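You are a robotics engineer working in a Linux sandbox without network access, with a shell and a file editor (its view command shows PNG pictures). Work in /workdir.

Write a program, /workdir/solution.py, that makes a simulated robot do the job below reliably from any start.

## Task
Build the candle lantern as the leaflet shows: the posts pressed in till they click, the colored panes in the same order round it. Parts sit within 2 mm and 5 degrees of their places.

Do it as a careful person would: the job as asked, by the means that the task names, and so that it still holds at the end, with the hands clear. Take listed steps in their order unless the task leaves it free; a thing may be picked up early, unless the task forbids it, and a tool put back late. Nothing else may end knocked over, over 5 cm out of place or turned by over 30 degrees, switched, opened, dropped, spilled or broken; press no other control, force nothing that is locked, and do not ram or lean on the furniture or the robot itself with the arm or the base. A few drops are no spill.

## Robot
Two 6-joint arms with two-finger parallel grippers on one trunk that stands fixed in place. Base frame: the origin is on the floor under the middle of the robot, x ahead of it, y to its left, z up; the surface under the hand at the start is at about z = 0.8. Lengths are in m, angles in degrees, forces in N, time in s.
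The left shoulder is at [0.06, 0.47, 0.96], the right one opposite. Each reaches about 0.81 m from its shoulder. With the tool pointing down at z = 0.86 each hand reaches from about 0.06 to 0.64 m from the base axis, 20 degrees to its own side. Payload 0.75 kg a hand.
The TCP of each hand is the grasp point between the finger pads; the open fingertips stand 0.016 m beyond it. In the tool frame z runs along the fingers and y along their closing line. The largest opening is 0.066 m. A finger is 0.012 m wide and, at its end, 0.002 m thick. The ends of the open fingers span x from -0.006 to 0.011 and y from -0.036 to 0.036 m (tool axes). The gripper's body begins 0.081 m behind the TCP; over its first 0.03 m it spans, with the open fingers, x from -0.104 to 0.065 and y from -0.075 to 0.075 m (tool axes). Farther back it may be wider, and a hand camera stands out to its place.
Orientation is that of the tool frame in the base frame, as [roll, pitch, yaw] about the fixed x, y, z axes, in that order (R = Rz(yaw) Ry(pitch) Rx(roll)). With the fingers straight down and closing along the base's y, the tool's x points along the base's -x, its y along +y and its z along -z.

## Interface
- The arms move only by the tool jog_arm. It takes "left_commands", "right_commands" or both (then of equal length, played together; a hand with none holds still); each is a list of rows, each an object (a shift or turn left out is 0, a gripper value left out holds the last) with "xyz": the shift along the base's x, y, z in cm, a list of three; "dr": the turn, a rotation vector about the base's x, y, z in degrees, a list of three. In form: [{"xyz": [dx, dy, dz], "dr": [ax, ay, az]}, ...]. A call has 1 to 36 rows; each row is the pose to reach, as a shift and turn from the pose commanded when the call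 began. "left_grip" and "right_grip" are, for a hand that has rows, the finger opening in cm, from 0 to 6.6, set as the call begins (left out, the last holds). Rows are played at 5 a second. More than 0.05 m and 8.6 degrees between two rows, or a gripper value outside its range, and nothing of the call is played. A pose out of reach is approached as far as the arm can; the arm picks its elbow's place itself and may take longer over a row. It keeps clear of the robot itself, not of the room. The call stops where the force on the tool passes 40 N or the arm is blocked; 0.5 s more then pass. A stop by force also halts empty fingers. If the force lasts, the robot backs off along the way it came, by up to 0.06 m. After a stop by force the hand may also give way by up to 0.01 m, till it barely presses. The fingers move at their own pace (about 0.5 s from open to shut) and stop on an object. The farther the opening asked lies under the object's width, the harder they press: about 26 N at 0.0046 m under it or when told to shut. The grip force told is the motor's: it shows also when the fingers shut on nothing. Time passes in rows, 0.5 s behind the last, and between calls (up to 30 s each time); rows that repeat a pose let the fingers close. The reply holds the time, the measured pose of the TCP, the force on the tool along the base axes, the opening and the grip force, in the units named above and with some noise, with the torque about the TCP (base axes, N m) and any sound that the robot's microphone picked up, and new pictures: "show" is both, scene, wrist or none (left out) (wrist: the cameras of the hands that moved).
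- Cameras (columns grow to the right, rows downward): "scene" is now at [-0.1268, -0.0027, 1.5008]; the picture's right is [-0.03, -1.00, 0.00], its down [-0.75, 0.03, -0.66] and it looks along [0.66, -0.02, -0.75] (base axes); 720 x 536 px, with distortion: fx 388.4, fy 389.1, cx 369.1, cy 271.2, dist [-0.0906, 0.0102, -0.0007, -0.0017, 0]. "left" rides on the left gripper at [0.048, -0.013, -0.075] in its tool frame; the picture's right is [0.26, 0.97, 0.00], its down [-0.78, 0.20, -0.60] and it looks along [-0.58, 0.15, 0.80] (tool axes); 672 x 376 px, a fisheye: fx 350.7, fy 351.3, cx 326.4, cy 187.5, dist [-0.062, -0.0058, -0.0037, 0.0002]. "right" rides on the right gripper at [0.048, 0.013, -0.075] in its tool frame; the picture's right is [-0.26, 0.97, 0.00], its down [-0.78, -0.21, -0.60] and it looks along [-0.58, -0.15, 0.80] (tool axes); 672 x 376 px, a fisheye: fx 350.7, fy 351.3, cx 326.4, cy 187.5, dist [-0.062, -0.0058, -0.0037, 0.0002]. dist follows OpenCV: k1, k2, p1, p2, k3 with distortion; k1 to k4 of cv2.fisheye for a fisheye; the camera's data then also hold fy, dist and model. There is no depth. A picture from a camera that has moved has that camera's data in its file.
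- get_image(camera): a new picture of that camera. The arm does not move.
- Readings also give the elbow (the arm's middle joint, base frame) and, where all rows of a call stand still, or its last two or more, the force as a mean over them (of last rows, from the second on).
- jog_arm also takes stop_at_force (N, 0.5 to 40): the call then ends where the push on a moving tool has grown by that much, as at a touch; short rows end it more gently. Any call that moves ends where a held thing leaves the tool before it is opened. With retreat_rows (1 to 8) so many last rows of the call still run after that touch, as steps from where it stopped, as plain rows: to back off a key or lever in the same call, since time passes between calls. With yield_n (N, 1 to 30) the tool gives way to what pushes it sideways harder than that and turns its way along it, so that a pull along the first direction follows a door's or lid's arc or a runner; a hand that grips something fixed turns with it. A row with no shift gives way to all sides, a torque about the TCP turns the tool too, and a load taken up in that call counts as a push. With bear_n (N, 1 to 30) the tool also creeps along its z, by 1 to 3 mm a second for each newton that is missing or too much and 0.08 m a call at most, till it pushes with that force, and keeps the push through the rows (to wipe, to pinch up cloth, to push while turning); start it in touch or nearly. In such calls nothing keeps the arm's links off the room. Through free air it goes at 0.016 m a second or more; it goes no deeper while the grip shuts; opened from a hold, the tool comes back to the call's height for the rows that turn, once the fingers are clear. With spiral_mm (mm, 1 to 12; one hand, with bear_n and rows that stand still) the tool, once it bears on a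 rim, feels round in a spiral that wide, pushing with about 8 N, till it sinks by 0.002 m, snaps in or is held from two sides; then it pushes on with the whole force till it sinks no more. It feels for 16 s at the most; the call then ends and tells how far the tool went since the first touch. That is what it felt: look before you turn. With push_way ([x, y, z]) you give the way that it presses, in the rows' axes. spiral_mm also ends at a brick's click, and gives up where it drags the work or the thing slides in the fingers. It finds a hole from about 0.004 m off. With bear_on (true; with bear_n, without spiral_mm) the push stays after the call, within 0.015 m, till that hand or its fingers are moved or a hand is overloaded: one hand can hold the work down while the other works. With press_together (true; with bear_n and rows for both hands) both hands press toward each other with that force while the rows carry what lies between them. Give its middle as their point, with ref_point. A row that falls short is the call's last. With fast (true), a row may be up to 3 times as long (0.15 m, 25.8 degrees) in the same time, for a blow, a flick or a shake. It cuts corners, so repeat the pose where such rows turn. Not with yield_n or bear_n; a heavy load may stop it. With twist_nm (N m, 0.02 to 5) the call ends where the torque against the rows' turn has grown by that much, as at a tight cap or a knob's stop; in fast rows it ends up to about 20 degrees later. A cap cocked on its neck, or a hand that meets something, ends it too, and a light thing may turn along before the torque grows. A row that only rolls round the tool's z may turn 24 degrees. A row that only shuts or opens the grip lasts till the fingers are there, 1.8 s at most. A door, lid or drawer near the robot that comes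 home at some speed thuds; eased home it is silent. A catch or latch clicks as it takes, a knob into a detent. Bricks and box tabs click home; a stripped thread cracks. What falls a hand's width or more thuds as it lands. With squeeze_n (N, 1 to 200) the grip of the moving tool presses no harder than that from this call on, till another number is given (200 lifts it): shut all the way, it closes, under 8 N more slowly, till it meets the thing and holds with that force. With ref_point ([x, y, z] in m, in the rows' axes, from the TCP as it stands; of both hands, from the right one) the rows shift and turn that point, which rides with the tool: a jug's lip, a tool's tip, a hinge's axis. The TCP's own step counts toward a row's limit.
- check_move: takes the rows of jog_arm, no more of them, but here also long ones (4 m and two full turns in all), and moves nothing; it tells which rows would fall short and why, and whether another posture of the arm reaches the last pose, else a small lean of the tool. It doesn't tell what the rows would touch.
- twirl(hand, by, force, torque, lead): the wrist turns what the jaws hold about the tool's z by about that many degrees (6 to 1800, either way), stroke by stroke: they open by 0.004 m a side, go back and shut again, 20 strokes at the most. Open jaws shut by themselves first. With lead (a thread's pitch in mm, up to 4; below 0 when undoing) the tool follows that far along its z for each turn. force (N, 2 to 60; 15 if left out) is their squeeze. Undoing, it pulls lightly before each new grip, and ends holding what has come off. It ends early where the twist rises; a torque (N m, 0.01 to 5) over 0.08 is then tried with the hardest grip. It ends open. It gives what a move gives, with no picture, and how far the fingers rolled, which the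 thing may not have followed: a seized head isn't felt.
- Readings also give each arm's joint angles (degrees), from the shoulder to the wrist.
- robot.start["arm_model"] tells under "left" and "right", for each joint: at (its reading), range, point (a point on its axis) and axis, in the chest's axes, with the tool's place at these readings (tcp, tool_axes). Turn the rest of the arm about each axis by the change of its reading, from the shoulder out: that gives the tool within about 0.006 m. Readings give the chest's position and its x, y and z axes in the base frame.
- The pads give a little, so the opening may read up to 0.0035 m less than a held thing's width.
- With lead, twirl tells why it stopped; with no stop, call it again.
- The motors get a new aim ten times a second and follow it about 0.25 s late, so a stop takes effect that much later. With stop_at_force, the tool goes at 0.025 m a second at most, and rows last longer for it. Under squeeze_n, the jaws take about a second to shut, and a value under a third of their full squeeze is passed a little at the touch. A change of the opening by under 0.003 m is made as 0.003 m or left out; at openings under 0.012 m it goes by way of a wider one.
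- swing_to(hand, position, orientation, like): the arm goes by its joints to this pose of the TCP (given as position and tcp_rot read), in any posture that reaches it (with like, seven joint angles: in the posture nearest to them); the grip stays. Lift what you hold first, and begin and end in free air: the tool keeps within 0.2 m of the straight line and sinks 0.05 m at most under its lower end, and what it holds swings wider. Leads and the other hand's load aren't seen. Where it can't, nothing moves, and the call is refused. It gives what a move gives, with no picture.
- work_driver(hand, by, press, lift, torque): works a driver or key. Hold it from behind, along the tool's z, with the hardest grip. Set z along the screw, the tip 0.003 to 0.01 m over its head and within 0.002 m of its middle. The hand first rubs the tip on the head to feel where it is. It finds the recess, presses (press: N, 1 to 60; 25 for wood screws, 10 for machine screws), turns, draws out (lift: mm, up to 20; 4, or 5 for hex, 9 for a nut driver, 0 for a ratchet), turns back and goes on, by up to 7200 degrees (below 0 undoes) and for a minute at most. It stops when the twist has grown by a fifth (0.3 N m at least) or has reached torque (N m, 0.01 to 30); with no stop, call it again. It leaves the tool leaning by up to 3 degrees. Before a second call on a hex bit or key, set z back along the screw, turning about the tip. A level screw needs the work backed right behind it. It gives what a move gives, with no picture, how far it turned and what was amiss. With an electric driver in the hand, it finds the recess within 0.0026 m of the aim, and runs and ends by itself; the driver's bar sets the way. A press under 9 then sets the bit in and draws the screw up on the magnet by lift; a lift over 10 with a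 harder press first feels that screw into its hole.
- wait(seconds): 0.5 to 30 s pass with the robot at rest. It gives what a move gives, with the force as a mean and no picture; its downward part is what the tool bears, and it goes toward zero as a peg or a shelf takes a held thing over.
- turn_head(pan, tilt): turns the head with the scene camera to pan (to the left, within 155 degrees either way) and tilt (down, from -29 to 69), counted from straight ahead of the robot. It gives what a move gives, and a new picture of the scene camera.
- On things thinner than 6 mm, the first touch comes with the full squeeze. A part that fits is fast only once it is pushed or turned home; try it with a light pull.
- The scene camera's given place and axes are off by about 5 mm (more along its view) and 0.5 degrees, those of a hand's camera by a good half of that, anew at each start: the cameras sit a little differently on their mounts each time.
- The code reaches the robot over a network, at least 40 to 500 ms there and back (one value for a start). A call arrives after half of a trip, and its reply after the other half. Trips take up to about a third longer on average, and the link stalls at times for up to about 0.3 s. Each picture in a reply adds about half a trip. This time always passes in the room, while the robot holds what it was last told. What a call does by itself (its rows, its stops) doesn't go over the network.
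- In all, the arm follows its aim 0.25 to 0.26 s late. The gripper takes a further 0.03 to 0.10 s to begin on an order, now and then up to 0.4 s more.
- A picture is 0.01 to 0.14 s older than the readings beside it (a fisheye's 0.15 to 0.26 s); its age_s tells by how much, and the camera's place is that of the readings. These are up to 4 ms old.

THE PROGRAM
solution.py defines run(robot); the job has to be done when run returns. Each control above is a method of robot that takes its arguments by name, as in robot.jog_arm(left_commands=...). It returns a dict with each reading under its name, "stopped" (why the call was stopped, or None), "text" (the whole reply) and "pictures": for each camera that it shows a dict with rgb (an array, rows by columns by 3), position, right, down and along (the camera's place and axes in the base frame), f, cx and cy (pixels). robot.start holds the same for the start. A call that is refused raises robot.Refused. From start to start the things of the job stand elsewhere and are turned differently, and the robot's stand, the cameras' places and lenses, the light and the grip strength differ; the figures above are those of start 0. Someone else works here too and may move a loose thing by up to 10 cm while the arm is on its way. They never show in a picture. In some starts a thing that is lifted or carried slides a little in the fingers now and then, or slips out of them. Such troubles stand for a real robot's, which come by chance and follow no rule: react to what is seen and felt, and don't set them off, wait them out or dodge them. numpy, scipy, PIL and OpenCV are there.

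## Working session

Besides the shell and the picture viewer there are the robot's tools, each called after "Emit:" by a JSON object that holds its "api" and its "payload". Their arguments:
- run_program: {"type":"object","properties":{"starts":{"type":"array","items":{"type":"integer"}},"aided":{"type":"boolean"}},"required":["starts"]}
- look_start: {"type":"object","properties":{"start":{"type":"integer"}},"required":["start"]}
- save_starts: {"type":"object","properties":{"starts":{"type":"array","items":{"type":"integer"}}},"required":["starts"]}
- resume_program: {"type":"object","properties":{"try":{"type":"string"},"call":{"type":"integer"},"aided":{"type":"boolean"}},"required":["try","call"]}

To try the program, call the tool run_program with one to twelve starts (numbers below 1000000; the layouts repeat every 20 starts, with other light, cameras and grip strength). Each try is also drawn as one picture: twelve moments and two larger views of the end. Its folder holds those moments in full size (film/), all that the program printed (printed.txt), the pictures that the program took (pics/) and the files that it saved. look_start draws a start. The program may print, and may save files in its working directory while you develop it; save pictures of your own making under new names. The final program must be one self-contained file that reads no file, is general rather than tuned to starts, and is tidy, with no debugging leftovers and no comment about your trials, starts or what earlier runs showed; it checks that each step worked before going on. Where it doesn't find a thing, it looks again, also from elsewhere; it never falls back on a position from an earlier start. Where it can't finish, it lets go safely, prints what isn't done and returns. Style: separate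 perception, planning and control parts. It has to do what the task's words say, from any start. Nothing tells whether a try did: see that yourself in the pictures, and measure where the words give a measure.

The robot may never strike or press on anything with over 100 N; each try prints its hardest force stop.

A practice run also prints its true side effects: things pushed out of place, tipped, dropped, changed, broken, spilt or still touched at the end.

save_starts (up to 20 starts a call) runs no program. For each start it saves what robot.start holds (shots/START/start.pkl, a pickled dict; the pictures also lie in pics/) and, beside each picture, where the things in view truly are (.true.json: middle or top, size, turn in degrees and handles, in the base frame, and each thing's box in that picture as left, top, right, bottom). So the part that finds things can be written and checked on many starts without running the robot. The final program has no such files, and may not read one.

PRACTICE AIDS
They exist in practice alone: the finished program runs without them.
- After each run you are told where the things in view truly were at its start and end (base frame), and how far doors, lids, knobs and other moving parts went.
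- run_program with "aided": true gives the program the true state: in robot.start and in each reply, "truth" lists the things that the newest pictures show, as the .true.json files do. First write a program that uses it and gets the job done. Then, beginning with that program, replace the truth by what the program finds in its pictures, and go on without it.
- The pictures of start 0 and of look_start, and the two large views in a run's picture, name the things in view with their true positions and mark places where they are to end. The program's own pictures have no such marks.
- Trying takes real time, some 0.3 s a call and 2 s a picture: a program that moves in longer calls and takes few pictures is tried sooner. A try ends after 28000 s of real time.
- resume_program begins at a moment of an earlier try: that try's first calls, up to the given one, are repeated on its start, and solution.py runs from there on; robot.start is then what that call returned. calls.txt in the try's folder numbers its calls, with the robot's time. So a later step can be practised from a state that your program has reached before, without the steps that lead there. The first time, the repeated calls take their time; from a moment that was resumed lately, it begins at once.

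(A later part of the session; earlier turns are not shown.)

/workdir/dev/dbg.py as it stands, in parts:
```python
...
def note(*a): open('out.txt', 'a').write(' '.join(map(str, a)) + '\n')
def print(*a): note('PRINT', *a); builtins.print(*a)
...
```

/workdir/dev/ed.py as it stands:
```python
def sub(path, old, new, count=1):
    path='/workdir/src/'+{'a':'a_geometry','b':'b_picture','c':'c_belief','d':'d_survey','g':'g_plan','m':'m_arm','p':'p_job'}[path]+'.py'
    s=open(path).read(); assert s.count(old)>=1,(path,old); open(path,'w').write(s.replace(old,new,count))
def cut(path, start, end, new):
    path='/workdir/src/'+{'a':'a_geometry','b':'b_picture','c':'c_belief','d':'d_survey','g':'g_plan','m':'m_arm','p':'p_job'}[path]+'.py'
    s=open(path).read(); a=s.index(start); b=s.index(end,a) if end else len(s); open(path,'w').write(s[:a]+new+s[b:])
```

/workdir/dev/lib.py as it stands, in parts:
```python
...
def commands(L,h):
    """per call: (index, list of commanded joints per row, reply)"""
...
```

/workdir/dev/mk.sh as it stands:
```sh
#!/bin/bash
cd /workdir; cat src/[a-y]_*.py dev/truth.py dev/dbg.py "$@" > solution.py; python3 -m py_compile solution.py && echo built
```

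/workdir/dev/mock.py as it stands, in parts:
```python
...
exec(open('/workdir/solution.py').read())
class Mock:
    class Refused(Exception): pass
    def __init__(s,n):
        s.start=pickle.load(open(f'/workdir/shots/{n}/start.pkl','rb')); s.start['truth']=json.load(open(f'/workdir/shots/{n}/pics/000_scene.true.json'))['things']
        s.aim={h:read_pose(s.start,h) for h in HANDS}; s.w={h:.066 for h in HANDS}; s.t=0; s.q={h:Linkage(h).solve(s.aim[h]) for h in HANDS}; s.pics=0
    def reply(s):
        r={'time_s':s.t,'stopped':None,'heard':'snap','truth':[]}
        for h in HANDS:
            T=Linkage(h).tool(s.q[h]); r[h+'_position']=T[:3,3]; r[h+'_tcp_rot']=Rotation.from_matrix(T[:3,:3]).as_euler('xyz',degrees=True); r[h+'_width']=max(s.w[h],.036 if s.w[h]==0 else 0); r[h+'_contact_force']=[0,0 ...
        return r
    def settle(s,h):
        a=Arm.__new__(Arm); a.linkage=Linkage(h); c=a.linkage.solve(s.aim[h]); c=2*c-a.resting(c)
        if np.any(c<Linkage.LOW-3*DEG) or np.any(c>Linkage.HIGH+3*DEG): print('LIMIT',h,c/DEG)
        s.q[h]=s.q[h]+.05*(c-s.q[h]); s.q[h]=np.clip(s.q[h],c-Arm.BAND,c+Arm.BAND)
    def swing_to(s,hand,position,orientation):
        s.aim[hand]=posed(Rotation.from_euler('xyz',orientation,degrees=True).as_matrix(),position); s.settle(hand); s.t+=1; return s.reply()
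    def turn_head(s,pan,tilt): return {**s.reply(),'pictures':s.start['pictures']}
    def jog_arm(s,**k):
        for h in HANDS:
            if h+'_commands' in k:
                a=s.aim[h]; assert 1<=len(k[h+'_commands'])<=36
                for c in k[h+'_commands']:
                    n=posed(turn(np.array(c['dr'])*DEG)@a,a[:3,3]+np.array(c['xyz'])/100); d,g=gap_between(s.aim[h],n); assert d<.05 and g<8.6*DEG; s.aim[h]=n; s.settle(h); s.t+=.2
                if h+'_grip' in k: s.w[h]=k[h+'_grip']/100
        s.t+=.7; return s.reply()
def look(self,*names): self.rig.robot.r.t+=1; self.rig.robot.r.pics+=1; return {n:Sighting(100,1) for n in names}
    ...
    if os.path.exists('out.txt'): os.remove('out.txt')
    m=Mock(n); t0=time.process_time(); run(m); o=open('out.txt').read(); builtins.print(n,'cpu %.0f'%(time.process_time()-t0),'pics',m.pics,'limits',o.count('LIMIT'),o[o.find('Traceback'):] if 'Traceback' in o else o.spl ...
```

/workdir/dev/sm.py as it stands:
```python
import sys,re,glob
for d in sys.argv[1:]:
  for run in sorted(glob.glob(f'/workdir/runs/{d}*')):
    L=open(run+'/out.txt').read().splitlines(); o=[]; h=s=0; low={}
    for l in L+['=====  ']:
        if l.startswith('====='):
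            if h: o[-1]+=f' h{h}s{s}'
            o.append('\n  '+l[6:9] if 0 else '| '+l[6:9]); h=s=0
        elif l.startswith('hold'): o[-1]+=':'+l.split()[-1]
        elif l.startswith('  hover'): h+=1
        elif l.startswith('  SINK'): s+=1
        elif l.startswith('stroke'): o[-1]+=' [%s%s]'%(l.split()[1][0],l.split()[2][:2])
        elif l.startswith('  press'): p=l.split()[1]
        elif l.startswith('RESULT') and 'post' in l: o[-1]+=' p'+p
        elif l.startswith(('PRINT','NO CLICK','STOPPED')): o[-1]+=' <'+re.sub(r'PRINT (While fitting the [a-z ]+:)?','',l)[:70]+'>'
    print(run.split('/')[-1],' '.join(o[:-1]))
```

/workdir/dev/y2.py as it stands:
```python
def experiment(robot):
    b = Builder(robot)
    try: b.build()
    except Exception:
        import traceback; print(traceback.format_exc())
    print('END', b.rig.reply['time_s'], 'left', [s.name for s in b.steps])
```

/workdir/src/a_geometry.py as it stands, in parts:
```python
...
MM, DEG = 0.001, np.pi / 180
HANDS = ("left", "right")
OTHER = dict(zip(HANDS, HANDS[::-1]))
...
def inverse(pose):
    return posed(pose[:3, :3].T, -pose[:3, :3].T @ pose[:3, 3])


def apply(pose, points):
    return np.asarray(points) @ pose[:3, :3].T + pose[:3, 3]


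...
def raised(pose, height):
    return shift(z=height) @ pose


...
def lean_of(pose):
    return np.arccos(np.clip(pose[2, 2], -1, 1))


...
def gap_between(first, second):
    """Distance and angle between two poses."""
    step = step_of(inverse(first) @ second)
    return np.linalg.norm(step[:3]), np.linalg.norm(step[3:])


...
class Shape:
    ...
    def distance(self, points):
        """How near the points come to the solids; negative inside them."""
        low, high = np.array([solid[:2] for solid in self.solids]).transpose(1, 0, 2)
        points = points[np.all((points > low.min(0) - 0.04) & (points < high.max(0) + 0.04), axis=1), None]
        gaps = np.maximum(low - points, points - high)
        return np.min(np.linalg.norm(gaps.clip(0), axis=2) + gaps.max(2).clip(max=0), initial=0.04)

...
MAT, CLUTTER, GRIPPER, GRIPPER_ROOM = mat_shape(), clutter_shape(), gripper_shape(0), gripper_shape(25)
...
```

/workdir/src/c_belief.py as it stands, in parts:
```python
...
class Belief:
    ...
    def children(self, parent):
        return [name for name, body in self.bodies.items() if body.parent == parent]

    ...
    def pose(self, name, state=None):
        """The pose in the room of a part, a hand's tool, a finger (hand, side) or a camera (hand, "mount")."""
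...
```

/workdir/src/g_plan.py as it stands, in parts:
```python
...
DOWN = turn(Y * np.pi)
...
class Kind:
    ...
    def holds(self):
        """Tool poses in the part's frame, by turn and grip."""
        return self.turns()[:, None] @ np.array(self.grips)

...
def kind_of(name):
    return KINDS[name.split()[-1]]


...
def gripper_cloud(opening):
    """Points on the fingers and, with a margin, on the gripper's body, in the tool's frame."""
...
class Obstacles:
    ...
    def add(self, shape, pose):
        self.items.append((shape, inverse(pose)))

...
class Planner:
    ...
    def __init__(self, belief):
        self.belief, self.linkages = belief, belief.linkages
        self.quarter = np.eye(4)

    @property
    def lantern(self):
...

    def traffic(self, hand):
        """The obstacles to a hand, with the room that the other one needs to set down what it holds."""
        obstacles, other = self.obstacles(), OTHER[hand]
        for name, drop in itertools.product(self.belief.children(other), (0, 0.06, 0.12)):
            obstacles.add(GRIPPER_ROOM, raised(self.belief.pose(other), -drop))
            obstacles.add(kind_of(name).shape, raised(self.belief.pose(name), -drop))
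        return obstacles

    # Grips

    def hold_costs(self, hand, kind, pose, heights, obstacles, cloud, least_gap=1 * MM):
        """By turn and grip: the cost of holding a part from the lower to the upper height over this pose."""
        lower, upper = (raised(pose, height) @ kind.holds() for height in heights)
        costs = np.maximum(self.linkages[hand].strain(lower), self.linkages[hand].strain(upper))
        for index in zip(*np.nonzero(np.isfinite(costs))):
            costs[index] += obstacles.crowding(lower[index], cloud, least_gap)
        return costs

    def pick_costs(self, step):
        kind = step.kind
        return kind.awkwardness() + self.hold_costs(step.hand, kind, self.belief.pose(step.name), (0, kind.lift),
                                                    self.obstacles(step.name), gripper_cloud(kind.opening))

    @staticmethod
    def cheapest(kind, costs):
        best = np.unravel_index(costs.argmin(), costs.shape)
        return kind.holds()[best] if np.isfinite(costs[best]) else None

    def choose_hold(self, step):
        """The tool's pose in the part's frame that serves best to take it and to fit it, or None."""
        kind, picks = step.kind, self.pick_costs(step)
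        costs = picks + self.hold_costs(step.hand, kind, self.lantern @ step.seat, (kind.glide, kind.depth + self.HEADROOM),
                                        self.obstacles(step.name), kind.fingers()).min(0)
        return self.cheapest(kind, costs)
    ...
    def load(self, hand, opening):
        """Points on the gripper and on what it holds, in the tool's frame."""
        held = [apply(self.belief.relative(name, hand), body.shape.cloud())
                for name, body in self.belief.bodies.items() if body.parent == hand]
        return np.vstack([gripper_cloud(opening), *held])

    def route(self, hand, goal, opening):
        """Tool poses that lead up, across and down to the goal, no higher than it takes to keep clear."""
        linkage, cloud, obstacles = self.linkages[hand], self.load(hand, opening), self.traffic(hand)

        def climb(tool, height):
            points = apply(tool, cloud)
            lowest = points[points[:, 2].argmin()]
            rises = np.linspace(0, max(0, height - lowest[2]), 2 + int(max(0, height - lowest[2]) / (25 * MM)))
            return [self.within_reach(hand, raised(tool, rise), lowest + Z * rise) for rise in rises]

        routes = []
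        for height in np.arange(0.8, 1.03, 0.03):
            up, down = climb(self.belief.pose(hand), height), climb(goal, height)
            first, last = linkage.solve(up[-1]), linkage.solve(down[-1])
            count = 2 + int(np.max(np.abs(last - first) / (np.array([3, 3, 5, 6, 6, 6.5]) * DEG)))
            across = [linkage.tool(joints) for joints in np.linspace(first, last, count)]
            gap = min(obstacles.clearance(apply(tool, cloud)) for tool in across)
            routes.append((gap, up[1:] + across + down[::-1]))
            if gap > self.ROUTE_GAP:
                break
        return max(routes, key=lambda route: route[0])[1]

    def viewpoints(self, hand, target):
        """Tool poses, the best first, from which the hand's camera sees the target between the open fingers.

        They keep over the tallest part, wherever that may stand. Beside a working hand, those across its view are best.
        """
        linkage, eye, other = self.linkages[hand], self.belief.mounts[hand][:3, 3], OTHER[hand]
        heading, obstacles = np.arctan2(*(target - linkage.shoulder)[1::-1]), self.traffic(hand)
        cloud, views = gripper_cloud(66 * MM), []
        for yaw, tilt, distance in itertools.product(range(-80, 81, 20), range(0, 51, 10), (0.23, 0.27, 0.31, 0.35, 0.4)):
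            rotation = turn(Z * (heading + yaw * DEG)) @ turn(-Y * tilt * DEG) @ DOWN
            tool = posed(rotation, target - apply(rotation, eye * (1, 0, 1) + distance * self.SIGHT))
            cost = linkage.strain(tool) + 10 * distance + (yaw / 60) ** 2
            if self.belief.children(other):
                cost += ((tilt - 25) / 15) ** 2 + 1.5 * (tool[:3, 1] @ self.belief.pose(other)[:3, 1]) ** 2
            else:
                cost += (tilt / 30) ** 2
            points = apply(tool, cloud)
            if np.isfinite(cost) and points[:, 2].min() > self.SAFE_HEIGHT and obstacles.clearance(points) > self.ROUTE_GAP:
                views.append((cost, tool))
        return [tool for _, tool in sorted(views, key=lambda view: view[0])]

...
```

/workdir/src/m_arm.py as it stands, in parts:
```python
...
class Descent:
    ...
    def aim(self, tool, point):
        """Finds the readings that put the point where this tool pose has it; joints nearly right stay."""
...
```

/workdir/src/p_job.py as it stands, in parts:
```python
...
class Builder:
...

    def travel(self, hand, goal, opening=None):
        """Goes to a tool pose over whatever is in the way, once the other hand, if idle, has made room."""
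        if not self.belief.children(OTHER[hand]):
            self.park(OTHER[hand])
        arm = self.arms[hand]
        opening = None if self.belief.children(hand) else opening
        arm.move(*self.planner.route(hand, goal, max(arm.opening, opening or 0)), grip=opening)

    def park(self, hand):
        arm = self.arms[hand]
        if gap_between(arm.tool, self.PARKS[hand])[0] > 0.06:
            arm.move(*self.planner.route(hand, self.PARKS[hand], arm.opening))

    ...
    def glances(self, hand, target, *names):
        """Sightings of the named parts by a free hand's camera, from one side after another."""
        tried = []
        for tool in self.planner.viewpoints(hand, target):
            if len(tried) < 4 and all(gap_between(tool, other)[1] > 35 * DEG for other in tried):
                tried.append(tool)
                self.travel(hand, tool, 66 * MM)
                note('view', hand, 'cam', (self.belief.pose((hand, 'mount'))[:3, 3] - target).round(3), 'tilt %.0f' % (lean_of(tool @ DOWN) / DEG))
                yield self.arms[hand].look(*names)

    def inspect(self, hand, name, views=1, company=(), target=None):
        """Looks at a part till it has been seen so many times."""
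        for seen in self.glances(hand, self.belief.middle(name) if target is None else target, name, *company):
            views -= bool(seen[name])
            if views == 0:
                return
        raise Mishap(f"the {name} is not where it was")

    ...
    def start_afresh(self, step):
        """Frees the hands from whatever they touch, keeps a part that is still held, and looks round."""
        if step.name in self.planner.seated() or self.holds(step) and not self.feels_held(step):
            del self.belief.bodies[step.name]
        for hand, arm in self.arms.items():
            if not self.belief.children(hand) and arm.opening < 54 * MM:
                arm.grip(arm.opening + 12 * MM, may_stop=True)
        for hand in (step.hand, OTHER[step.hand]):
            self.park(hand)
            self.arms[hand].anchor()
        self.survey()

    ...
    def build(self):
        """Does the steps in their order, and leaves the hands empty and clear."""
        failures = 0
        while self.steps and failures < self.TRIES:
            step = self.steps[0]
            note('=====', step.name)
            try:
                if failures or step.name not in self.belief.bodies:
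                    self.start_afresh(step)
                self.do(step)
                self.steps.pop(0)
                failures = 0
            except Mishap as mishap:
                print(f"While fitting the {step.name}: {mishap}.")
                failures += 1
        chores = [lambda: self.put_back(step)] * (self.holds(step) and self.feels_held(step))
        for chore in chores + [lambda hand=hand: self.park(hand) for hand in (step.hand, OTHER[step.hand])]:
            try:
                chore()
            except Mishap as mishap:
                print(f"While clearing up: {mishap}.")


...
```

Emit:
{"api": "run_program", "payload": {"starts": [38,13,14,17,19,32], "aided": true}}

```text
start 38: the program ran to its end; ended at 923 s after 419 calls; force stops 0; side effects: none; picture: runs/024_start38/film.png
truly, at the start (base frame, m): lantern plinth middle [0.352, 0.117, 0.809], turned -155.0 degrees; votive candle middle [0.281, 0.25, 0.832], turned 76.0 degrees; blue pane middle [0.338, -0.25, 0.857], turned -88.0 degrees; pink pane middle [0.438, -0.247, 0.857], turned -88.0 degrees; yellow pane middle [0.288, -0.251, 0.857], turned -88.0 degrees; green pane middle [0.388, -0.249, 0.857], turned -88.0 degrees; lantern top middle [0.396, -0.111, 0.836], turned -107.0 degrees; grooved post middle [0.431, 0.487, 0.87], turned -89.0 degrees; grooved post middle [0.432, 0.417, 0.87], turned -89.0 degrees; grooved post middle [0.433, 0.347, 0.87], turned -89.0 degrees; grooved post middle [0.434, 0.277, 0.87], turned -89.0 degrees; pane board middle [0.361, -0.184, 0.81], turned -88.0 degrees; leaflet middle [0.608, -0.14, 0.933], turned -90.0 degrees; post board middle [0.378, 0.381, 0.81], turned -89.0 degrees; self-inking stamp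 middle [0.55, 0.27, 0.835], turned -90.0 degrees; open ink pad middle [0.555, 0.16, 0.807], turned -90.0 degrees
truly, at the end (base frame, m): lantern plinth middle [0.337, 0.059, 0.809], turned -169.0 degrees; votive candle middle [0.336, 0.06, 0.831], turned 86.0 degrees; blue pane middle [0.385, 0.068, 0.867], turned 101.0 degrees; pink pane middle [0.329, 0.106, 0.867], turned 10.0 degrees; yellow pane middle [0.288, -0.251, 0.857], turned -88.0 degrees; green pane middle [0.401, -0.262, 0.857], turned -89.0 degrees; lantern top middle [0.396, -0.111, 0.836], turned -107.0 degrees; grooved post middle [0.299, 0.003, 0.869], turned -79.0 degrees; grooved post middle [0.281, 0.097, 0.869], turned -79.0 degrees; grooved post middle [0.393, 0.02, 0.869], turned -79.0 degrees; grooved post middle [0.375, 0.115, 0.869], turned -79.0 degrees; post board middle [0.377, 0.382, 0.81], turned -89.0 degrees; gift tag middle [0.57, 0.585, 0.8], turned -95.0 degrees; paper creaser middle [0.574, 0.515, 0.803], turned -86.0 degrees; rubber stamp middle [0.55, 0.43, 0.834], turned -90.0 degrees; gift tag middle [0.58, 0.665, 0.8], turned -84.0 degrees
While fitting the green pane: the left arm was stopped: stopped in row 4 (left hand): the arm was blocked (hand on the other arm); the commanded pose is now the measured one.
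While fitting the green pane: the left arm was stopped: stopped in row 36 (left hand): the arm was blocked (hand on the other arm); the commanded pose is now the measured one.
While fitting the green pane: the left arm was stopped: stopped in row 36 (left hand): the arm was blocked; the commanded pose is now the measured one.
While fitting the green pane: the left arm was stopped: stopped in row 36 (left hand): the arm was blocked; the commanded pose is now the measured one.
While fitting the green pane: the left arm was stopped: stopped in row 36 (left hand): the arm was blocked (hand on the other arm); the commanded pose is now the measured one.
END 922.7 left ['green pane', 'yellow pane', 'top']

start 13: the program ran to its end; ended at 847 s after 421 calls; force stops 0; side effects: none; picture: runs/024_start13/film.png
truly, at the start (base frame, m): lantern plinth middle [0.435, -0.005, 0.809], turned -20.0 degrees; votive candle middle [0.481, 0.228, 0.832], turned 147.0 degrees; blue pane middle [0.451, -0.341, 0.857], turned -87.0 degrees; pink pane middle [0.551, -0.336, 0.857], turned -87.0 degrees; yellow pane middle [0.401, -0.344, 0.857], turned -87.0 degrees; green pane middle [0.501, -0.339, 0.857], turned -87.0 degrees; lantern top middle [0.504, -0.197, 0.836], turned 15.0 degrees; grooved post middle [0.516, 0.431, 0.87], turned -86.0 degrees; grooved post middle [0.521, 0.362, 0.87], turned -86.0 degrees; grooved post middle [0.526, 0.292, 0.87], turned -86.0 degrees; grooved post middle [0.531, 0.222, 0.87], turned -86.0 degrees; pane board middle [0.472, -0.275, 0.81], turned -87.0 degrees; card blank middle [0.67, 0.705, 0.8], turned -94.0 degrees; leaflet middle [0.708, -0.24, 0.933], turned -90.0 degrees; gift tag middle [0.68,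 0.565, 0.8], turned -84.0 degrees; gift tag middle [0.67, 0.485, 0.8], turned -95.0 degrees
truly, at the end (base frame, m): lantern plinth middle [0.427, -0.035, 0.809], turned 5.0 degrees; blue pane middle [0.38, -0.039, 0.867], turned -85.0 degrees; pink pane middle [0.432, -0.083, 0.867], turned -175.0 degrees; yellow pane middle [0.423, 0.014, 0.867], turned -175.0 degrees; green pane middle [0.475, -0.031, 0.867], turned -85.0 degrees; lantern top middle [0.428, -0.035, 0.947], turned 95.0 degrees; grooved post middle [0.48, -0.078, 0.869], turned -175.0 degrees; grooved post middle [0.384, -0.087, 0.869], turned 95.0 degrees; grooved post middle [0.471, 0.018, 0.869], turned 5.0 degrees; grooved post middle [0.375, 0.009, 0.869], turned 6.0 degrees; post board middle [0.468, 0.323, 0.81], turned -86.0 degrees
truly, parts that move: calculator two key slides from 0 (shut) to 2 (open) mm: -0 at the start, -0 to -0 on the way, -0 at the end; calculator zero key slides from 0 (shut) to 2 (open) mm: -0 at the start, -0 to -0 on the way, -0 at the end; calculator three key slides from 0 (shut) to 2 (open) mm: -0 at the start, -0 to -0 on the way, -0 at the end
END 846.9 left []

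start 14: the program ran to its end; ended at 921 s after 439 calls; force stops 0; side effects: none; picture: runs/024_start14/film.png
truly, at the start (base frame, m): lantern plinth middle [0.443, -0.063, 0.809], turned 122.0 degrees; votive candle middle [0.469, 0.328, 0.832], turned -109.0 degrees; blue pane middle [0.455, -0.435, 0.857], turned -90.0 degrees; pink pane middle [0.555, -0.435, 0.857], turned -90.0 degrees; yellow pane middle [0.405, -0.435, 0.857], turned -90.0 degrees; green pane middle [0.505, -0.435, 0.857], turned -90.0 degrees; lantern top middle [0.4, -0.237, 0.836], turned 5.0 degrees; grooved post middle [0.536, 0.312, 0.87], turned -90.0 degrees; grooved post middle [0.536, 0.242, 0.87], turned -90.0 degrees; grooved post middle [0.536, 0.172, 0.87], turned -90.0 degrees; grooved post middle [0.536, 0.102, 0.87], turned -90.0 degrees; pane board middle [0.48, -0.37, 0.81], turned -90.0 degrees; card blank middle [0.67, 0.605, 0.8], turned -94.0 degrees; booklet middle [0.69, 0.765, 0.801], turned -87.0 degrees; gift tag middle [0.68, 0.465, 0.8], turned -84.0 degrees; leaflet middle [0.708, -0.34, 0.933], turned -90.0 degrees
truly, at the end (base frame, m): lantern plinth middle [0.442, -0.089, 0.809], turned -88.0 degrees; blue pane middle [0.441, -0.041, 0.867], turned -179.0 degrees; pink pane middle [0.394, -0.091, 0.867], turned -88.0 degrees; yellow pane middle [0.489, -0.087, 0.867], turned -88.0 degrees; green pane middle [0.443, -0.137, 0.867], turned -178.0 degrees; lantern top middle [0.441, -0.09, 0.947], turned 1.0 degrees; grooved post middle [0.393, -0.042, 0.869], turned -179.0 degrees; grooved post middle [0.488, -0.04, 0.869], turned 91.0 degrees; grooved post middle [0.395, -0.138, 0.869], turned 1.0 degrees; grooved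 post middle [0.491, -0.136, 0.869], turned 1.0 degrees; pane board middle [0.479, -0.37, 0.81], turned -90.0 degrees
truly, parts that move: calculator zero key slides from 0 (shut) to 2 (open) mm: -0 at the start, -0 to -0 on the way, -0 at the end
END 920.5 left []

start 17: the program ran to its end; ended at 1070 s after 552 calls; force stops 0; side effects: none; picture: runs/024_start17/film.png
truly, at the start (base frame, m): lantern plinth middle [0.498, 0.087, 0.809], turned -24.0 degrees; votive candle middle [0.364, 0.262, 0.829], turned -156.0 degrees; blue pane middle [0.459, -0.26, 0.857], turned -89.0 degrees; pink pane middle [0.559, -0.258, 0.857], turned -89.0 degrees; yellow pane middle [0.409, -0.261, 0.857], turned -89.0 degrees; green pane middle [0.509, -0.259, 0.857], turned -89.0 degrees; lantern top middle [0.434, -0.117, 0.836], turned 39.0 degrees; grooved post middle [0.535, 0.465, 0.87], turned -90.0 degrees; grooved post middle [0.535, 0.395, 0.87], turned -90.0 degrees; grooved post middle [0.535, 0.325, 0.87], turned -90.0 degrees; grooved post middle [0.535, 0.255, 0.87], turned -90.0 degrees; pane board middle [0.483, -0.194, 0.81], turned -89.0 degrees; post board middle [0.48, 0.36, 0.81], turned -90.0 degrees; self-inking stamp middle [0.65, 0.22, 0.835], turned -90.0 degrees
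truly, at the end (base frame, m): lantern plinth middle [0.443, 0.045, 0.809], turned 89.0 degrees; blue pane middle [0.441, -0.002, 0.867], turned -1.0 degrees; pink pane middle [0.491, 0.045, 0.867], turned -91.0 degrees; yellow pane middle [0.395, 0.047, 0.867], turned -91.0 degrees; green pane middle [0.444, 0.093, 0.867], turned -2.0 degrees; lantern top middle [0.444, 0.046, 0.947], turned -1.0 degrees; grooved post middle [0.492, 0.092, 0.869], turned -2.0 degrees; grooved post middle [0.49, -0.004, 0.869], turned 89.0 degrees; grooved post middle [0.396, 0.094, 0.869], turned 89.0 degrees; grooved post middle [0.394, -0.001, 0.869], turned 89.0 degrees; post board middle [0.479, 0.36, 0.81], turned -90.0 degrees
truly, parts that move: calculator two key slides from 0 (shut) to 2 (open) mm: -0 at the start, -0 to -0 on the way, -0 at the end; calculator zero key slides from 0 (shut) to 2 (open) mm: -0 at the start, -0 to -0 on the way, -0 at the end; calculator equals key slides from 0 (shut) to 2 (open) mm: -0 at the start, -0 to -0 on the way, -0 at the end
END 1070.1 left []

start 19: the program ran to its end; ended at 1116 s after 537 calls; force stops 0; side effects: none; picture: runs/024_start19/film.png
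truly, at the start (base frame, m): lantern plinth middle [0.527, 0.084, 0.809], turned -27.0 degrees; votive candle middle [0.453, 0.225, 0.832], turned -140.0 degrees; blue pane middle [0.503, -0.279, 0.857], turned -88.0 degrees; pink pane middle [0.603, -0.275, 0.857], turned -88.0 degrees; yellow pane middle [0.453, -0.281, 0.857], turned -88.0 degrees; green pane middle [0.553, -0.277, 0.857], turned -88.0 degrees; lantern top middle [0.542, -0.09, 0.836], turned -6.0 degrees; grooved post middle [0.576, 0.475, 0.87], turned -90.0 degrees; grooved post middle [0.575, 0.405, 0.87], turned -90.0 degrees; grooved post middle [0.575, 0.335, 0.87], turned -90.0 degrees; grooved post middle [0.574, 0.265, 0.87], turned -90.0 degrees; post board middle [0.52, 0.371, 0.81], turned -90.0 degrees; self-inking stamp middle [0.7, 0.22, 0.835], turned -90.0 degrees; rubber stamp middle [0.7, 0.3, 0.834], turned -90.0 degrees; open ink pad middle [0.705, 0.11, 0.807], turned -90.0 degrees; rubber stamp middle [0.7, 0.38, 0.834], turned -90.0 degrees
truly, at the end (base frame, m): lantern plinth middle [0.484, 0.06, 0.809], turned 178.0 degrees; blue pane middle [0.532, 0.058, 0.867], turned 87.0 degrees; pink pane middle [0.486, 0.108, 0.867], turned -2.0 degrees; yellow pane middle [0.482, 0.012, 0.867], turned 178.0 degrees; green pane middle [0.436, 0.063, 0.867], turned -93.0 degrees; lantern top middle [0.484, 0.061, 0.947], turned 87.0 degrees; grooved post middle [0.53, 0.01, 0.869], turned -2.0 degrees; grooved post middle [0.434, 0.014, 0.869], turned 88.0 degrees; grooved post middle [0.534, 0.106, 0.869], turned -2.0 degrees; grooved post middle [0.438, 0.11, 0.869], turned 87.0 degrees; post board middle [0.519, 0.371, 0.81], turned -90.0 degrees
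truly, parts that move: calculator two key slides from 0 (shut) to 2 (open) mm: -0 at the start, -0 to -0 on the way, -0 at the end; calculator zero key slides from 0 (shut) to 2 (open) mm: -0 at the start, -0 to -0 on the way, -0 at the end; calculator equals key slides from 0 (shut) to 2 (open) mm: -0 at the start, -0 to -0 on the way, -0 at the end
END 1115.8 left []

start 32: the program ran to its end; ended at 801 s after 335 calls; force stops 0; side effects: none; picture: runs/024_start32/film.png
truly, at the start (base frame, m): lantern plinth middle [0.346, 0.075, 0.809], turned -56.0 degrees; votive candle middle [0.523, 0.437, 0.819], turned 98.0 degrees; blue pane middle [0.352, -0.277, 0.857], turned -93.0 degrees; pink pane middle [0.452, -0.283, 0.857], turned -93.0 degrees; yellow pane middle [0.302, -0.275, 0.857], turned -93.0 degrees; green pane middle [0.402, -0.28, 0.857], turned -93.0 degrees; lantern top middle [0.306, -0.144, 0.836], turned 79.0 degrees; grooved post middle [0.435, 0.465, 0.87], turned -91.0 degrees; grooved post middle [0.434, 0.395, 0.87], turned -91.0 degrees; grooved post middle [0.433, 0.325, 0.87], turned -91.0 degrees; grooved post middle [0.432, 0.255, 0.87], turned -91.0 degrees; pane board middle [0.38, -0.214, 0.81], turned -93.0 degrees; leaflet middle [0.608, -0.19, 0.933], turned -90.0 degrees; post board middle [0.378, 0.36, 0.81], turned -91.0 degrees; self-inking stamp middle [0.55, 0.22, 0.835], turned -90.0 degrees; open ink pad middle [0.555, 0.11, 0.807], turned -90.0 degrees
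truly, at the end (base frame, m): lantern plinth middle [0.345, 0.028, 0.809], turned -86.0 degrees; votive candle middle [0.345, 0.028, 0.831], turned 81.0 degrees; blue pane middle [0.352, -0.277, 0.857], turned -93.0 degrees; pink pane middle [0.448, -0.277, 0.857], turned -93.0 degrees; yellow pane middle [0.302, -0.275, 0.857], turned -93.0 degrees; green pane middle [0.402, -0.28, 0.857], turned -93.0 degrees; lantern top middle [0.306, -0.144, 0.836], turned 79.0 degrees; grooved post middle [0.301, -0.023, 0.869], turned -85.0 degrees; grooved post middle [0.294, 0.072, 0.869], turned -86.0 degrees; grooved post middle [0.397, -0.016, 0.869], turned -86.0 degrees; grooved post middle [0.39, 0.08, 0.869], turned -86.0 degrees; post board middle [0.378, 0.361, 0.81], turned -91.0 degrees; gift tag middle [0.57, 0.535, 0.8], turned -95.0 degrees; gift tag middle [0.58, 0.615, 0.8], turned -84.0 degrees; paper creaser middle [0.575, 0.468, 0.803], turned -90.0 degrees; rubber stamp middle [0.549, 0.379, 0.834], turned -90.0 degrees
While fitting the pink pane: the left arm was stopped: left hand out of reach, approached as far as the arm can.
While fitting the pink pane: the left arm was stopped: left hand out of reach, approached as far as the arm can.
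While fitting the pink pane: the left arm was stopped: left hand out of reach, approached as far as the arm can.
While fitting the pink pane: the left arm was stopped: left hand out of reach, approached as far as the arm can.
While fitting the pink pane: the left arm was stopped: left hand out of reach, approached as far as the arm can.
END 801.0 left ['pink pane', 'blue pane', 'green pane', 'yellow pane', 'top']
```

```bash
cd /workdir; python3 dev/sm.py 024 | cut -c1-420; awk '/===== green/{f=1} f' runs/024_start38/out.txt | grep -v "^survey" | cut -c1-330 | head -24;  awk '/===== pink/{f=1} f' runs/024_start32/out.txt | grep -v "^survey" | cut -c1-330 | sed -n 18,34p
```

```text
024_start13 | can [lpl]:15 h2s1 | fir:0 p8 h5s2 | sec:0 p12 h7s2 | thi:0 p8 h2s1 | fou:12 p12 h4s1 | pin [rth]:0 h4s1 | blu:0 h2s1 | gre:35 h2s1 | yel:25 h3s1 | top:20 <END 846.9 left []> h2s1
024_start14 | can:30 h3s1 | fir:12 p12 h4s1 | sec:12 p12 h2s1 | thi [rfi] [rse]:12 p12 h4s2 | fou:12 p8 h8s4 | pin [rfo]:0 h2s1 | blu:15 h2s1 | gre:0 h4s1 | yel:25 h2s1 | top:0 <END 920.5 left []> h2s1
024_start17 | can [lpl]:0 h2s1 | fir:0 p12 h9s1 | sec:0 p12 h4s1 | thi:0 p16 h12s1 | fou:12 p16 h6s1 | pin [lfi]:25 h4s1 | blu:25 h2s1 | gre:43 h25s6 | yel [lse]:25 h2s1 | top:36 <END 1070.1 left []> h2s1
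024_start19 | can [lpl]:0 h2s1 | fir:12 p12 h15s3 | sec:0 p20 h10s3 | thi:0 p12 h6s4 | fou:0 p16 h2s1 | pin [lfo]:35 h9s1 | blu:35 h6s1 | gre [lth] [lfi]:35 h3s1 | yel:43 h2s1 | top:45 <END 1115.8 left []> h3s1
024_start32 | can:60 h4s2 | fir:0 p16 h7s2 | sec:0 p20 h4s2 | thi:0 p8 h3s1 | fou:0 p12 h10s3 | pin [rfo]:0 <STOPPED time_s: 515.0> < the left arm was stopped: left hand out of reach, approached as far a> | pin <STOPPED time_s: 578.2> < the left arm was stopped: left hand out of reach, approached as far a> | pin <STOPPED time_s: 641.4> < the left arm was stopped: left hand out of reach, approached as far a> | pin <ST
024_start38 | can:0 h2s1 | fir:0 p8 h13s5 | sec:0 p12 h7s3 | thi:0 p8 h5s1 | fou:0 p16 h2s1 | pin [rfo]:43 h6s1 | blu:35 h3s1 | gre:15 <STOPPED time_s: 647.6> < the left arm was stopped: stopped in row 4 (left hand): the arm was b> | gre <STOPPED time_s: 710.1> < the left arm was stopped: stopped in row 36 (left hand): the arm was > | gre <STOPPED time_s: 770.6> < the left arm was stopped: stopped in row 36 (left han
===== green pane
hold green pane [-12.1    0.    86.78] mm [  0. -15.   0.] deg tilt 15
  look 346 right green pane:119/1.00 yellow pane:67/0.79
  look 348 right green pane:124/0.96 yellow pane:70/0.77
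reach green pane [1.26 1.46 1.63] mm [-0.4  0.1  0.1] deg
gripped #350 t628 F [0.1, 0.8, 0.1] w 0.0018 
  look 352 right green pane:103/0.87
held [ 3.48 -0.96  2.56] mm [-0.9 -1.2  1.2] deg
STOPPED time_s: 647.6
left_position: [0.2874, 0.156, 1.0441]
left_tcp_rot: [168.3, 25.4, -172.5]
left_contact_force: [1.8, -5.5, 1.8]
left_moment: [-0.02, -0.03, 0.14]
left_width: 0.066
left_grasp_force: 0.1
left_joint angles: [67.7, 7.0, 0.0, 88.6, -27.2, 90.1, 79.2]
left_elbow: [0.0959, 0.3811, 1.25]
right_position: [0.2918, 0.0271, 1.0389]
right_tcp_rot: [175.7, 15.6, -81.4]
right_contact_force: [0.3, -0.5, -0.4]
right_moment: [0.03, -0.05, 0.06]
right_width: 0.0018
right_grasp_force: 33.3
right_joint angles: [60.3, 34.7, 0.0, 44.1, 13.0, 91.5, -37.5]
hold pink pane [17. -0. 86.] mm [  0.  -0. 180.] deg tilt 0
  look 264 right pink pane:122/0.98 green pane:92/0.95 blue pane:61/0.95
  look 266 right pink pane:151/0.98 green pane:73/0.97 blue pane:69/1.00
reach pink pane [-0.06 -0.78  0.71] mm [ 0.1 -0.1 -0. ] deg
gripped #268 t491 F [-0.4, -0.2, -0.1] w 0.0018 
  look 270 right pink pane:93/0.98
held [ 0.72 -0.11 -1.  ] mm [-0.2 -0.5  0.1] deg
STOPPED time_s: 515.0
left_position: [0.3222, 0.1895, 1.0433]
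left_tcp_rot: [166.8, 14.8, -177.4]
left_contact_force: [-2.6, 5.7, -2.2]
left_moment: [0.04, 0.14, -0.01]
left_width: 0.0661
left_grasp_force: 0.0
left_joint angles: [56.8, 6.4, 0.0, 87.4, -19.2, 90.4, 61.7]
left_elbow: [0.111, 0.3919, 1.251]
left hand out of reach, approached as far as the arm can: row 32 (row 32: the arm would meet the other arm; short by 0.015 m and 1.0 degrees)
```

```bash
cd /workdir && python3 - <<'EOF'
exec(open('/workdir/dev/lib.py').read())
for run in ('024_start38','024_start32'):
    L=pickle.load(open(f'/workdir/runs/{run}/log.pkl','rb'))
    C={i:c for i,c,r in commands(L,'left')}
    k=0
    for i,(n,kw,r) in enumerate(L):
        t=r.get('stopped') or next((r[a] for a in r if 'out of reach' in a),None)
        if t and k<3:
            k+=1
            print(run,i,t); print('  cmd last',C[i][-1]/DEG,'min',C[i].min(0)/DEG,'max',C[i].max(0)/DEG)
            for h in HANDS: print('  ',h,r[h+'_position'],r[h+'_tcp_rot'],r[h+'_joint angles'],r[h+'_elbow'],r[h+'_contact_force'])
print(L[0][2]['arm_model']['left'])
EOF
```

```text
024_start38 355 stopped in row 4 (left hand): the arm was blocked (hand on the other arm); the commanded pose is now the measured one
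  cmd last [ 97.74  12.42  89.89 -31.77  83.   100.47] min [ 74.47   6.58  84.58 -31.95  82.85  73.98] max [ 97.98  13.12  90.36 -26.07  89.17 100.82]
   left [0.2874, 0.156, 1.0441] [168.3, 25.4, -172.5] [67.7, 7.0, 0.0, 88.6, -27.2, 90.1, 79.2] [0.0959, 0.3811, 1.25] [1.8, -5.5, 1.8]
   right [0.2918, 0.0271, 1.0389] [175.7, 15.6, -81.4] [60.3, 34.7, 0.0, 44.1, 13.0, 91.5, -37.5] [0.169, -0.2789, 1.173] [0.3, -0.5, -0.4]
024_start38 369 stopped in row 36 (left hand): the arm was blocked (hand on the other arm); the commanded pose is now the measured one
  cmd last [ 71.19   7.04  91.7  -25.35  85.67  73.19] min [-29.62 -16.98  91.7  -25.35  85.67 -31.22] max [ 71.19   7.04 101.42  -0.15  96.38  73.19]
   left [0.3193, 0.1887, 1.0288] [166.3, 22.0, -174.1] [60.3, 5.9, 0.0, 92.5, -25.4, 86.4, 71.5] [0.105, 0.392, 1.2519] [3.1, -4.9, 1.2]
   right [0.297, 0.0242, 1.0355] [175.9, 15.2, -80.2] [59.7, 35.1, 0.0, 44.1, 12.9, 91.8, -39.2] [0.1708, -0.2791, 1.1708] [-1.6, -3.2, -1.6]
024_start38 383 stopped in row 36 (left hand): the arm was blocked; the commanded pose is now the measured one
  cmd last [ 71.11   6.98  91.76 -25.31  85.57  73.2 ] min [-29.91 -17.24  91.76 -25.31  85.57 -31.1 ] max [ 71.11   6.98 101.7    0.03  95.87  73.2 ]
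   left [0.2908, 0.1697, 1.0218] [165.1, 19.5, 178.2] [64.7, 6.0, 0.0, 93.3, -23.8, 86.3, 68.1] [0.0989, 0.3881, 1.252] [-0.5, 0.5, -0.7]
   right [0.2979, 0.0279, 1.0343] [175.4, 15.7, -82.6] [59.7, 35.5, 0.0, 43.7, 13.2, 91.1, -37.0] [0.1721, -0.2778, 1.1699] [-0.5, -1.0, -0.7]
024_start32 273 row 32 (row 32: the arm would meet the other arm; short by 0.015 m and 1.0 degrees)
  cmd last [ 71.78   9.44  83.78 -22.98  89.48  76.2 ] min [-29.77 -17.52  83.78 -22.98  89.48 -25.64] max [ 71.78   9.44 103.7    1.93  94.21  76.2 ]
   left [0.3222, 0.1895, 1.0433] [166.8, 14.8, -177.4] [56.8, 6.4, 0.0, 87.4, -19.2, 90.4, 61.7] [0.111, 0.3919, 1.251] [-2.6, 5.7, -2.2]
   right [0.2953, 0.0075, 1.0361] [178.0, 3.1, -82.4] [62.5, 40.4, 0.0, 33.0, 3.5, 105.2, -34.2] [0.171, -0.257, 1.1501] [-4.1, -8.6, -3.4]
024_start32 286 row 32 (row 32: the arm would meet the other arm; short by 0.011 m and 1.0 degrees)
  cmd last [ 71.79   9.19  83.7  -22.67  89.77  76.18] min [-30.01 -18.44  83.7  -22.67  89.77 -25.91] max [ 71.79   9.19 102.72   3.57  95.81  76.18]
   left [0.3194, 0.19, 1.045] [167.2, 14.8, -176.7] [57.0, 5.9, 0.0, 87.7, -19.0, 90.5, 62.5] [0.1089, 0.394, 1.2521] [-0.9, 7.6, -4.3]
   right [0.2943, 0.0074, 1.0381] [178.2, 3.2, -82.1] [62.6, 40.4, 0.0, 32.6, 3.4, 105.5, -34.5] [0.17, -0.2571, 1.1499] [-3.4, -5.6, 0.4]
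024_start32 300 row 32 (row 32: the arm would meet the other arm; short by 0.017 m and 1.0 degrees)
  cmd last [ 71.79   9.8   87.41 -22.76  86.06  78.28] min [-30.01 -19.01  87.41 -22.76  86.06 -26.26] max [ 71.79   9.8  103.22   4.11  95.96  78.28]
   left [0.3178, 0.1897, 1.0283] [167.1, 14.3, -177.3] [57.1, 6.2, 0.0, 90.4, -18.7, 87.8, 62.8] [0.11, 0.393, 1.2521] [-2.8, 4.8, -2.0]
   right [0.2959, 0.0091, 1.0298] [178.2, 2.7, -82.8] [62.7, 40.7, 0.0, 33.7, 3.1, 104.4, -33.8] [0.1711, -0.2561, 1.1478] [4.7, 10.3, 2.7]
{'at': [50.13, 7.26, 0.0, 83.2, -0.01, 90.83, 49.98], 'range': [[-175.0, 175.0], [-104.0, 70.0], [0.0, 0.0], [2.0, 178.0], [-175.0, 175.0], [-105.0, 126.0], [-175.0, 175.0]], 'point': [[0.06, 0.47, -0.048], [0.06, 0.47, 0.0], [0.06, 0.47, 0.0], [0.1222, 0.3956, 0.2901], [0.2504, 0.2421, 0.2885], [0.3145, 0.1653, 0.2877], [0.313, 0.1671, 0.183]], 'axis': [[0.0, 0.0, -1.0], [0.7675, 0.641, 0.0], [0.0, 0.0, 0.0], [0.7675, 0.641, 0.0], [-0.641, 0.7675, 0.008], [0.7675, 0.641, 0.0002], [0.0143, -0.0174, 0.9997]], 'slides': [False, False, False, False, False, False, False], 'tcp': [0.3117, 0.1688, 0.088], 'tool_axes': [[-0.9999, 0.0018, 0.0135], [0.002, 0.9998, 0.0174], [-0.0135, 0.0174, -0.9998]]}
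```

View /workdir/runs/024_start38/film.png

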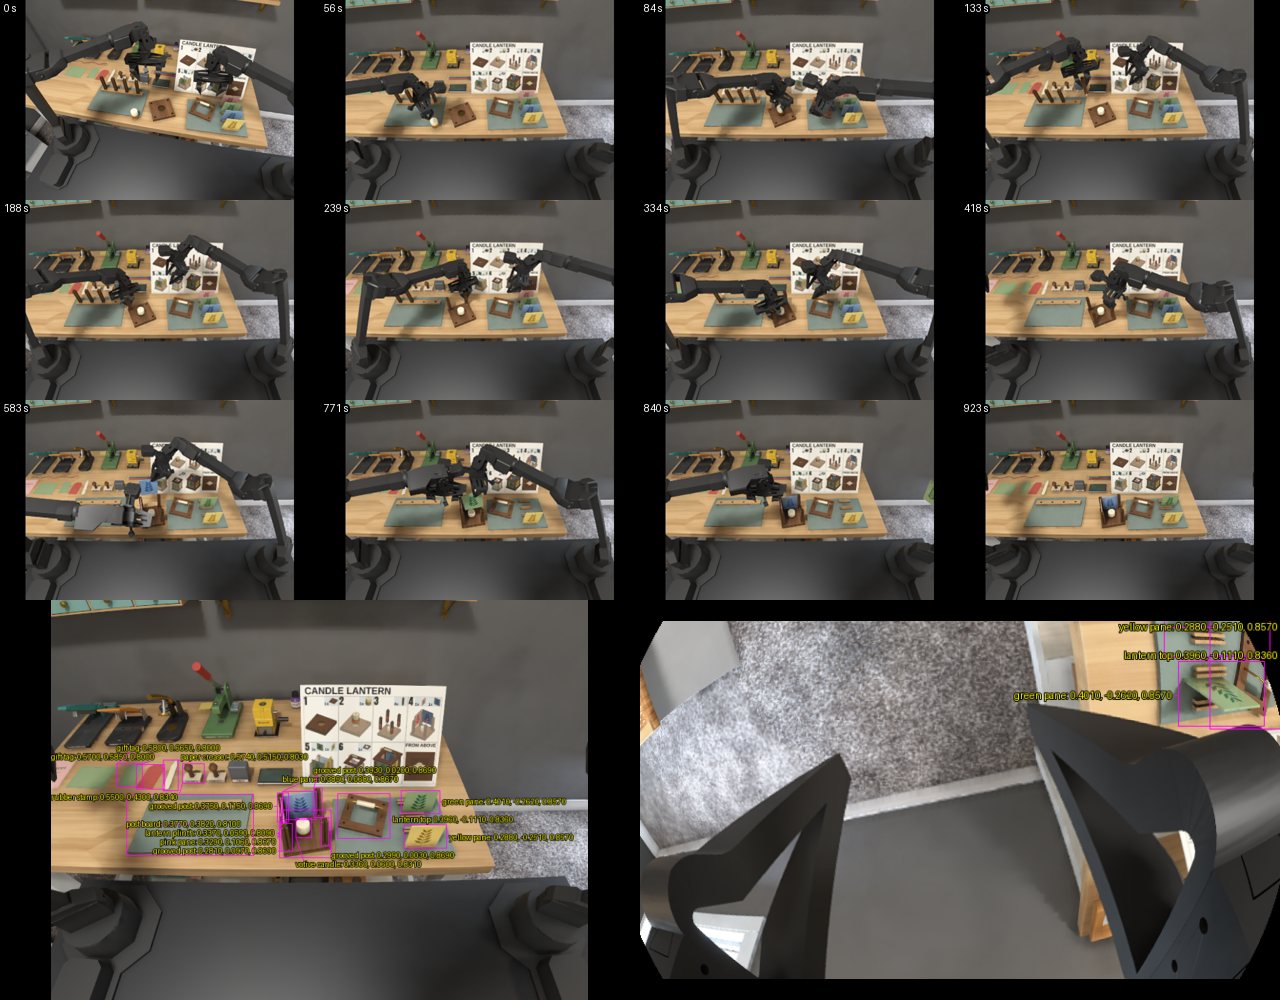

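```bash
cd /workdir && python3 - <<'EOF'
exec(open('/workdir/dev/ed.py').read())
cut('g','    def traffic(self','    # Grips','''    def traffic(self, hand):
        """The obstacles to a hand, with the other hand and the room that it needs to set down what it holds."""
        obstacles, other = self.obstacles(), OTHER[hand]
        obstacles.add(GRIPPER_ROOM, self.belief.pose(other))
        for name, drop in itertools.product(self.belief.children(other), (0, 0.06, 0.12)):
            obstacles.add(GRIPPER_ROOM, raised(self.belief.pose(other), -drop))
            obstacles.add(kind_of(name).shape, raised(self.belief.pose(name), -drop))
        return obstacles

    def varied(self, costs):
        """After a failure the costs are blurred, so that the next try goes another way."""
        return costs + self.blur * self.belief.random.random(np.shape(costs))

''')
sub('g','''        self.quarter = np.eye(4)

''','''        self.quarter, self.blur = np.eye(4), 0.0

''')
sub('g','''    @staticmethod
    def cheapest(kind, costs):
        best = np.unravel_index(costs.argmin(), costs.shape)''','''    def cheapest(self, kind, costs):
        best = np.unravel_index(self.varied(costs).argmin(), costs.shape)''')
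sub('g','''no higher than it takes to keep clear."""''','''no higher than it takes, and the gap that they leave."""''')
sub('g','''            routes.append((gap, up[1:] + across + down[::-1]))''','''            routes.append((up[1:] + across + down[::-1], gap))''')
sub('g','''        return max(routes, key=lambda route: route[0])[1]''','''        return max(routes, key=lambda route: route[1])''')
sub('g','''views.append((cost, tool))
        return [tool for _, tool in sorted(views, key=lambda view: view[0])]''','''views.append((self.varied(cost), tool))
        return (tool for _, tool in sorted(views, key=lambda view: view[0]))''')
sub('p','max(arm.opening, opening or 0)), grip','max(arm.opening, opening or 0))[0], grip')
sub('p','self.PARKS[hand], arm.opening))','self.PARKS[hand], arm.opening)[0])')
cut('p','        tried = []\n','    def inspect(','''        self.make_room(hand)
        tried = []
        for tool in self.planner.viewpoints(hand, target):
            if (len(tried) < 4 and all(gap_between(tool, other)[1] > 35 * DEG for other in tried)
                    and self.planner.route(hand, tool, 66 * MM)[1] > 10 * MM):
                tried.append(tool)
                self.travel(hand, tool, 66 * MM)
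                note('view', hand, 'cam', (self.belief.pose((hand, 'mount'))[:3, 3] - target).round(3), 'tilt %.0f' % (lean_of(tool @ DOWN) / DEG))
                yield self.arms[hand].look(*names)

''')
sub('p','''        if not self.belief.children(OTHER[hand]):
            self.park(OTHER[hand])
''','''        self.make_room(hand)
''')
sub('p','''    def travel(self''','''    def make_room(self, hand):
        """Parks the other hand, unless that is at work."""
        if not self.belief.children(OTHER[hand]):
            self.park(OTHER[hand])

    def travel(self''')
sub('p',', once the other hand, if idle, has made room."""','."""')
sub('p','''            note('=====', step.name)
''','''            note('=====', step.name)
            self.planner.blur = failures
''')
sub('p','''        for hand in (step.hand, OTHER[step.hand]):
            self.park(hand)''','''        for hand in (OTHER[step.hand], step.hand):
            self.park(hand)''')
sub('p','for hand in (step.hand, OTHER[step.hand])]:','for hand in (OTHER[step.hand], step.hand)]:')
EOF
cat >> dev/mock.py <<'EOF'
EOF
python3 - <<'EOF'
s=open('/workdir/dev/mock.py').read()
s=s.replace("s.aim[h]=n; s.settle(h); s.t+=.2","s.aim[h]=n; s.settle(h); s.t+=.2; s.gap=min(getattr(s,'gap',1),GRIPPER.distance(apply(inverse(s.aim[OTHER[h]])@n,CL)))")
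s=s.replace("class Mock:","CL=gripper_cloud(.066)\nclass Mock:").replace("'pics',m.pics,","'pics',m.pics,'handgap %.0f'%(m.gap/MM),")
open('/workdir/dev/mock.py','w').write(s)
EOF
dev/mk.sh dev/y2.py; (python3 dev/mock.py 38 32 0 1 2 3 4 5 6 7 > tmp/a.txt; cat tmp/a.txt)
```

```text
built
END 766.0000000000219 left []
38 cpu 34 pics 183 handgap 40 limits 0 PRINT END 766.0000000000219 left []
END 767.4000000000226 left []
32 cpu 39 pics 183 handgap 40 limits 0 PRINT END 767.4000000000226 left []
END 832.7000000000329 left []
0 cpu 45 pics 178 handgap 40 limits 0 PRINT END 832.7000000000329 left []
END 879.0000000000375 left []
1 cpu 38 pics 196 handgap 40 limits 0 PRINT END 879.0000000000375 left []
END 781.2000000000269 left []
2 cpu 46 pics 167 handgap 40 limits 0 PRINT END 781.2000000000269 left []
END 797.8000000000251 left []
3 cpu 44 pics 183 handgap 40 limits 0 PRINT END 797.8000000000251 left []
END 869.0000000000376 left []
4 cpu 54 pics 186 handgap 40 limits 0 PRINT END 869.0000000000376 left []
END 798.700000000028 left []
5 cpu 46 pics 167 handgap 40 limits 0 PRINT END 798.700000000028 left []
END 849.000000000036 left []
6 cpu 40 pics 176 handgap 22 limits 0 PRINT END 849.000000000036 left []
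END 867.6000000000403 left []
7 cpu 44 pics 184 handgap 40 limits 0 PRINT END 867.6000000000403 left []
```

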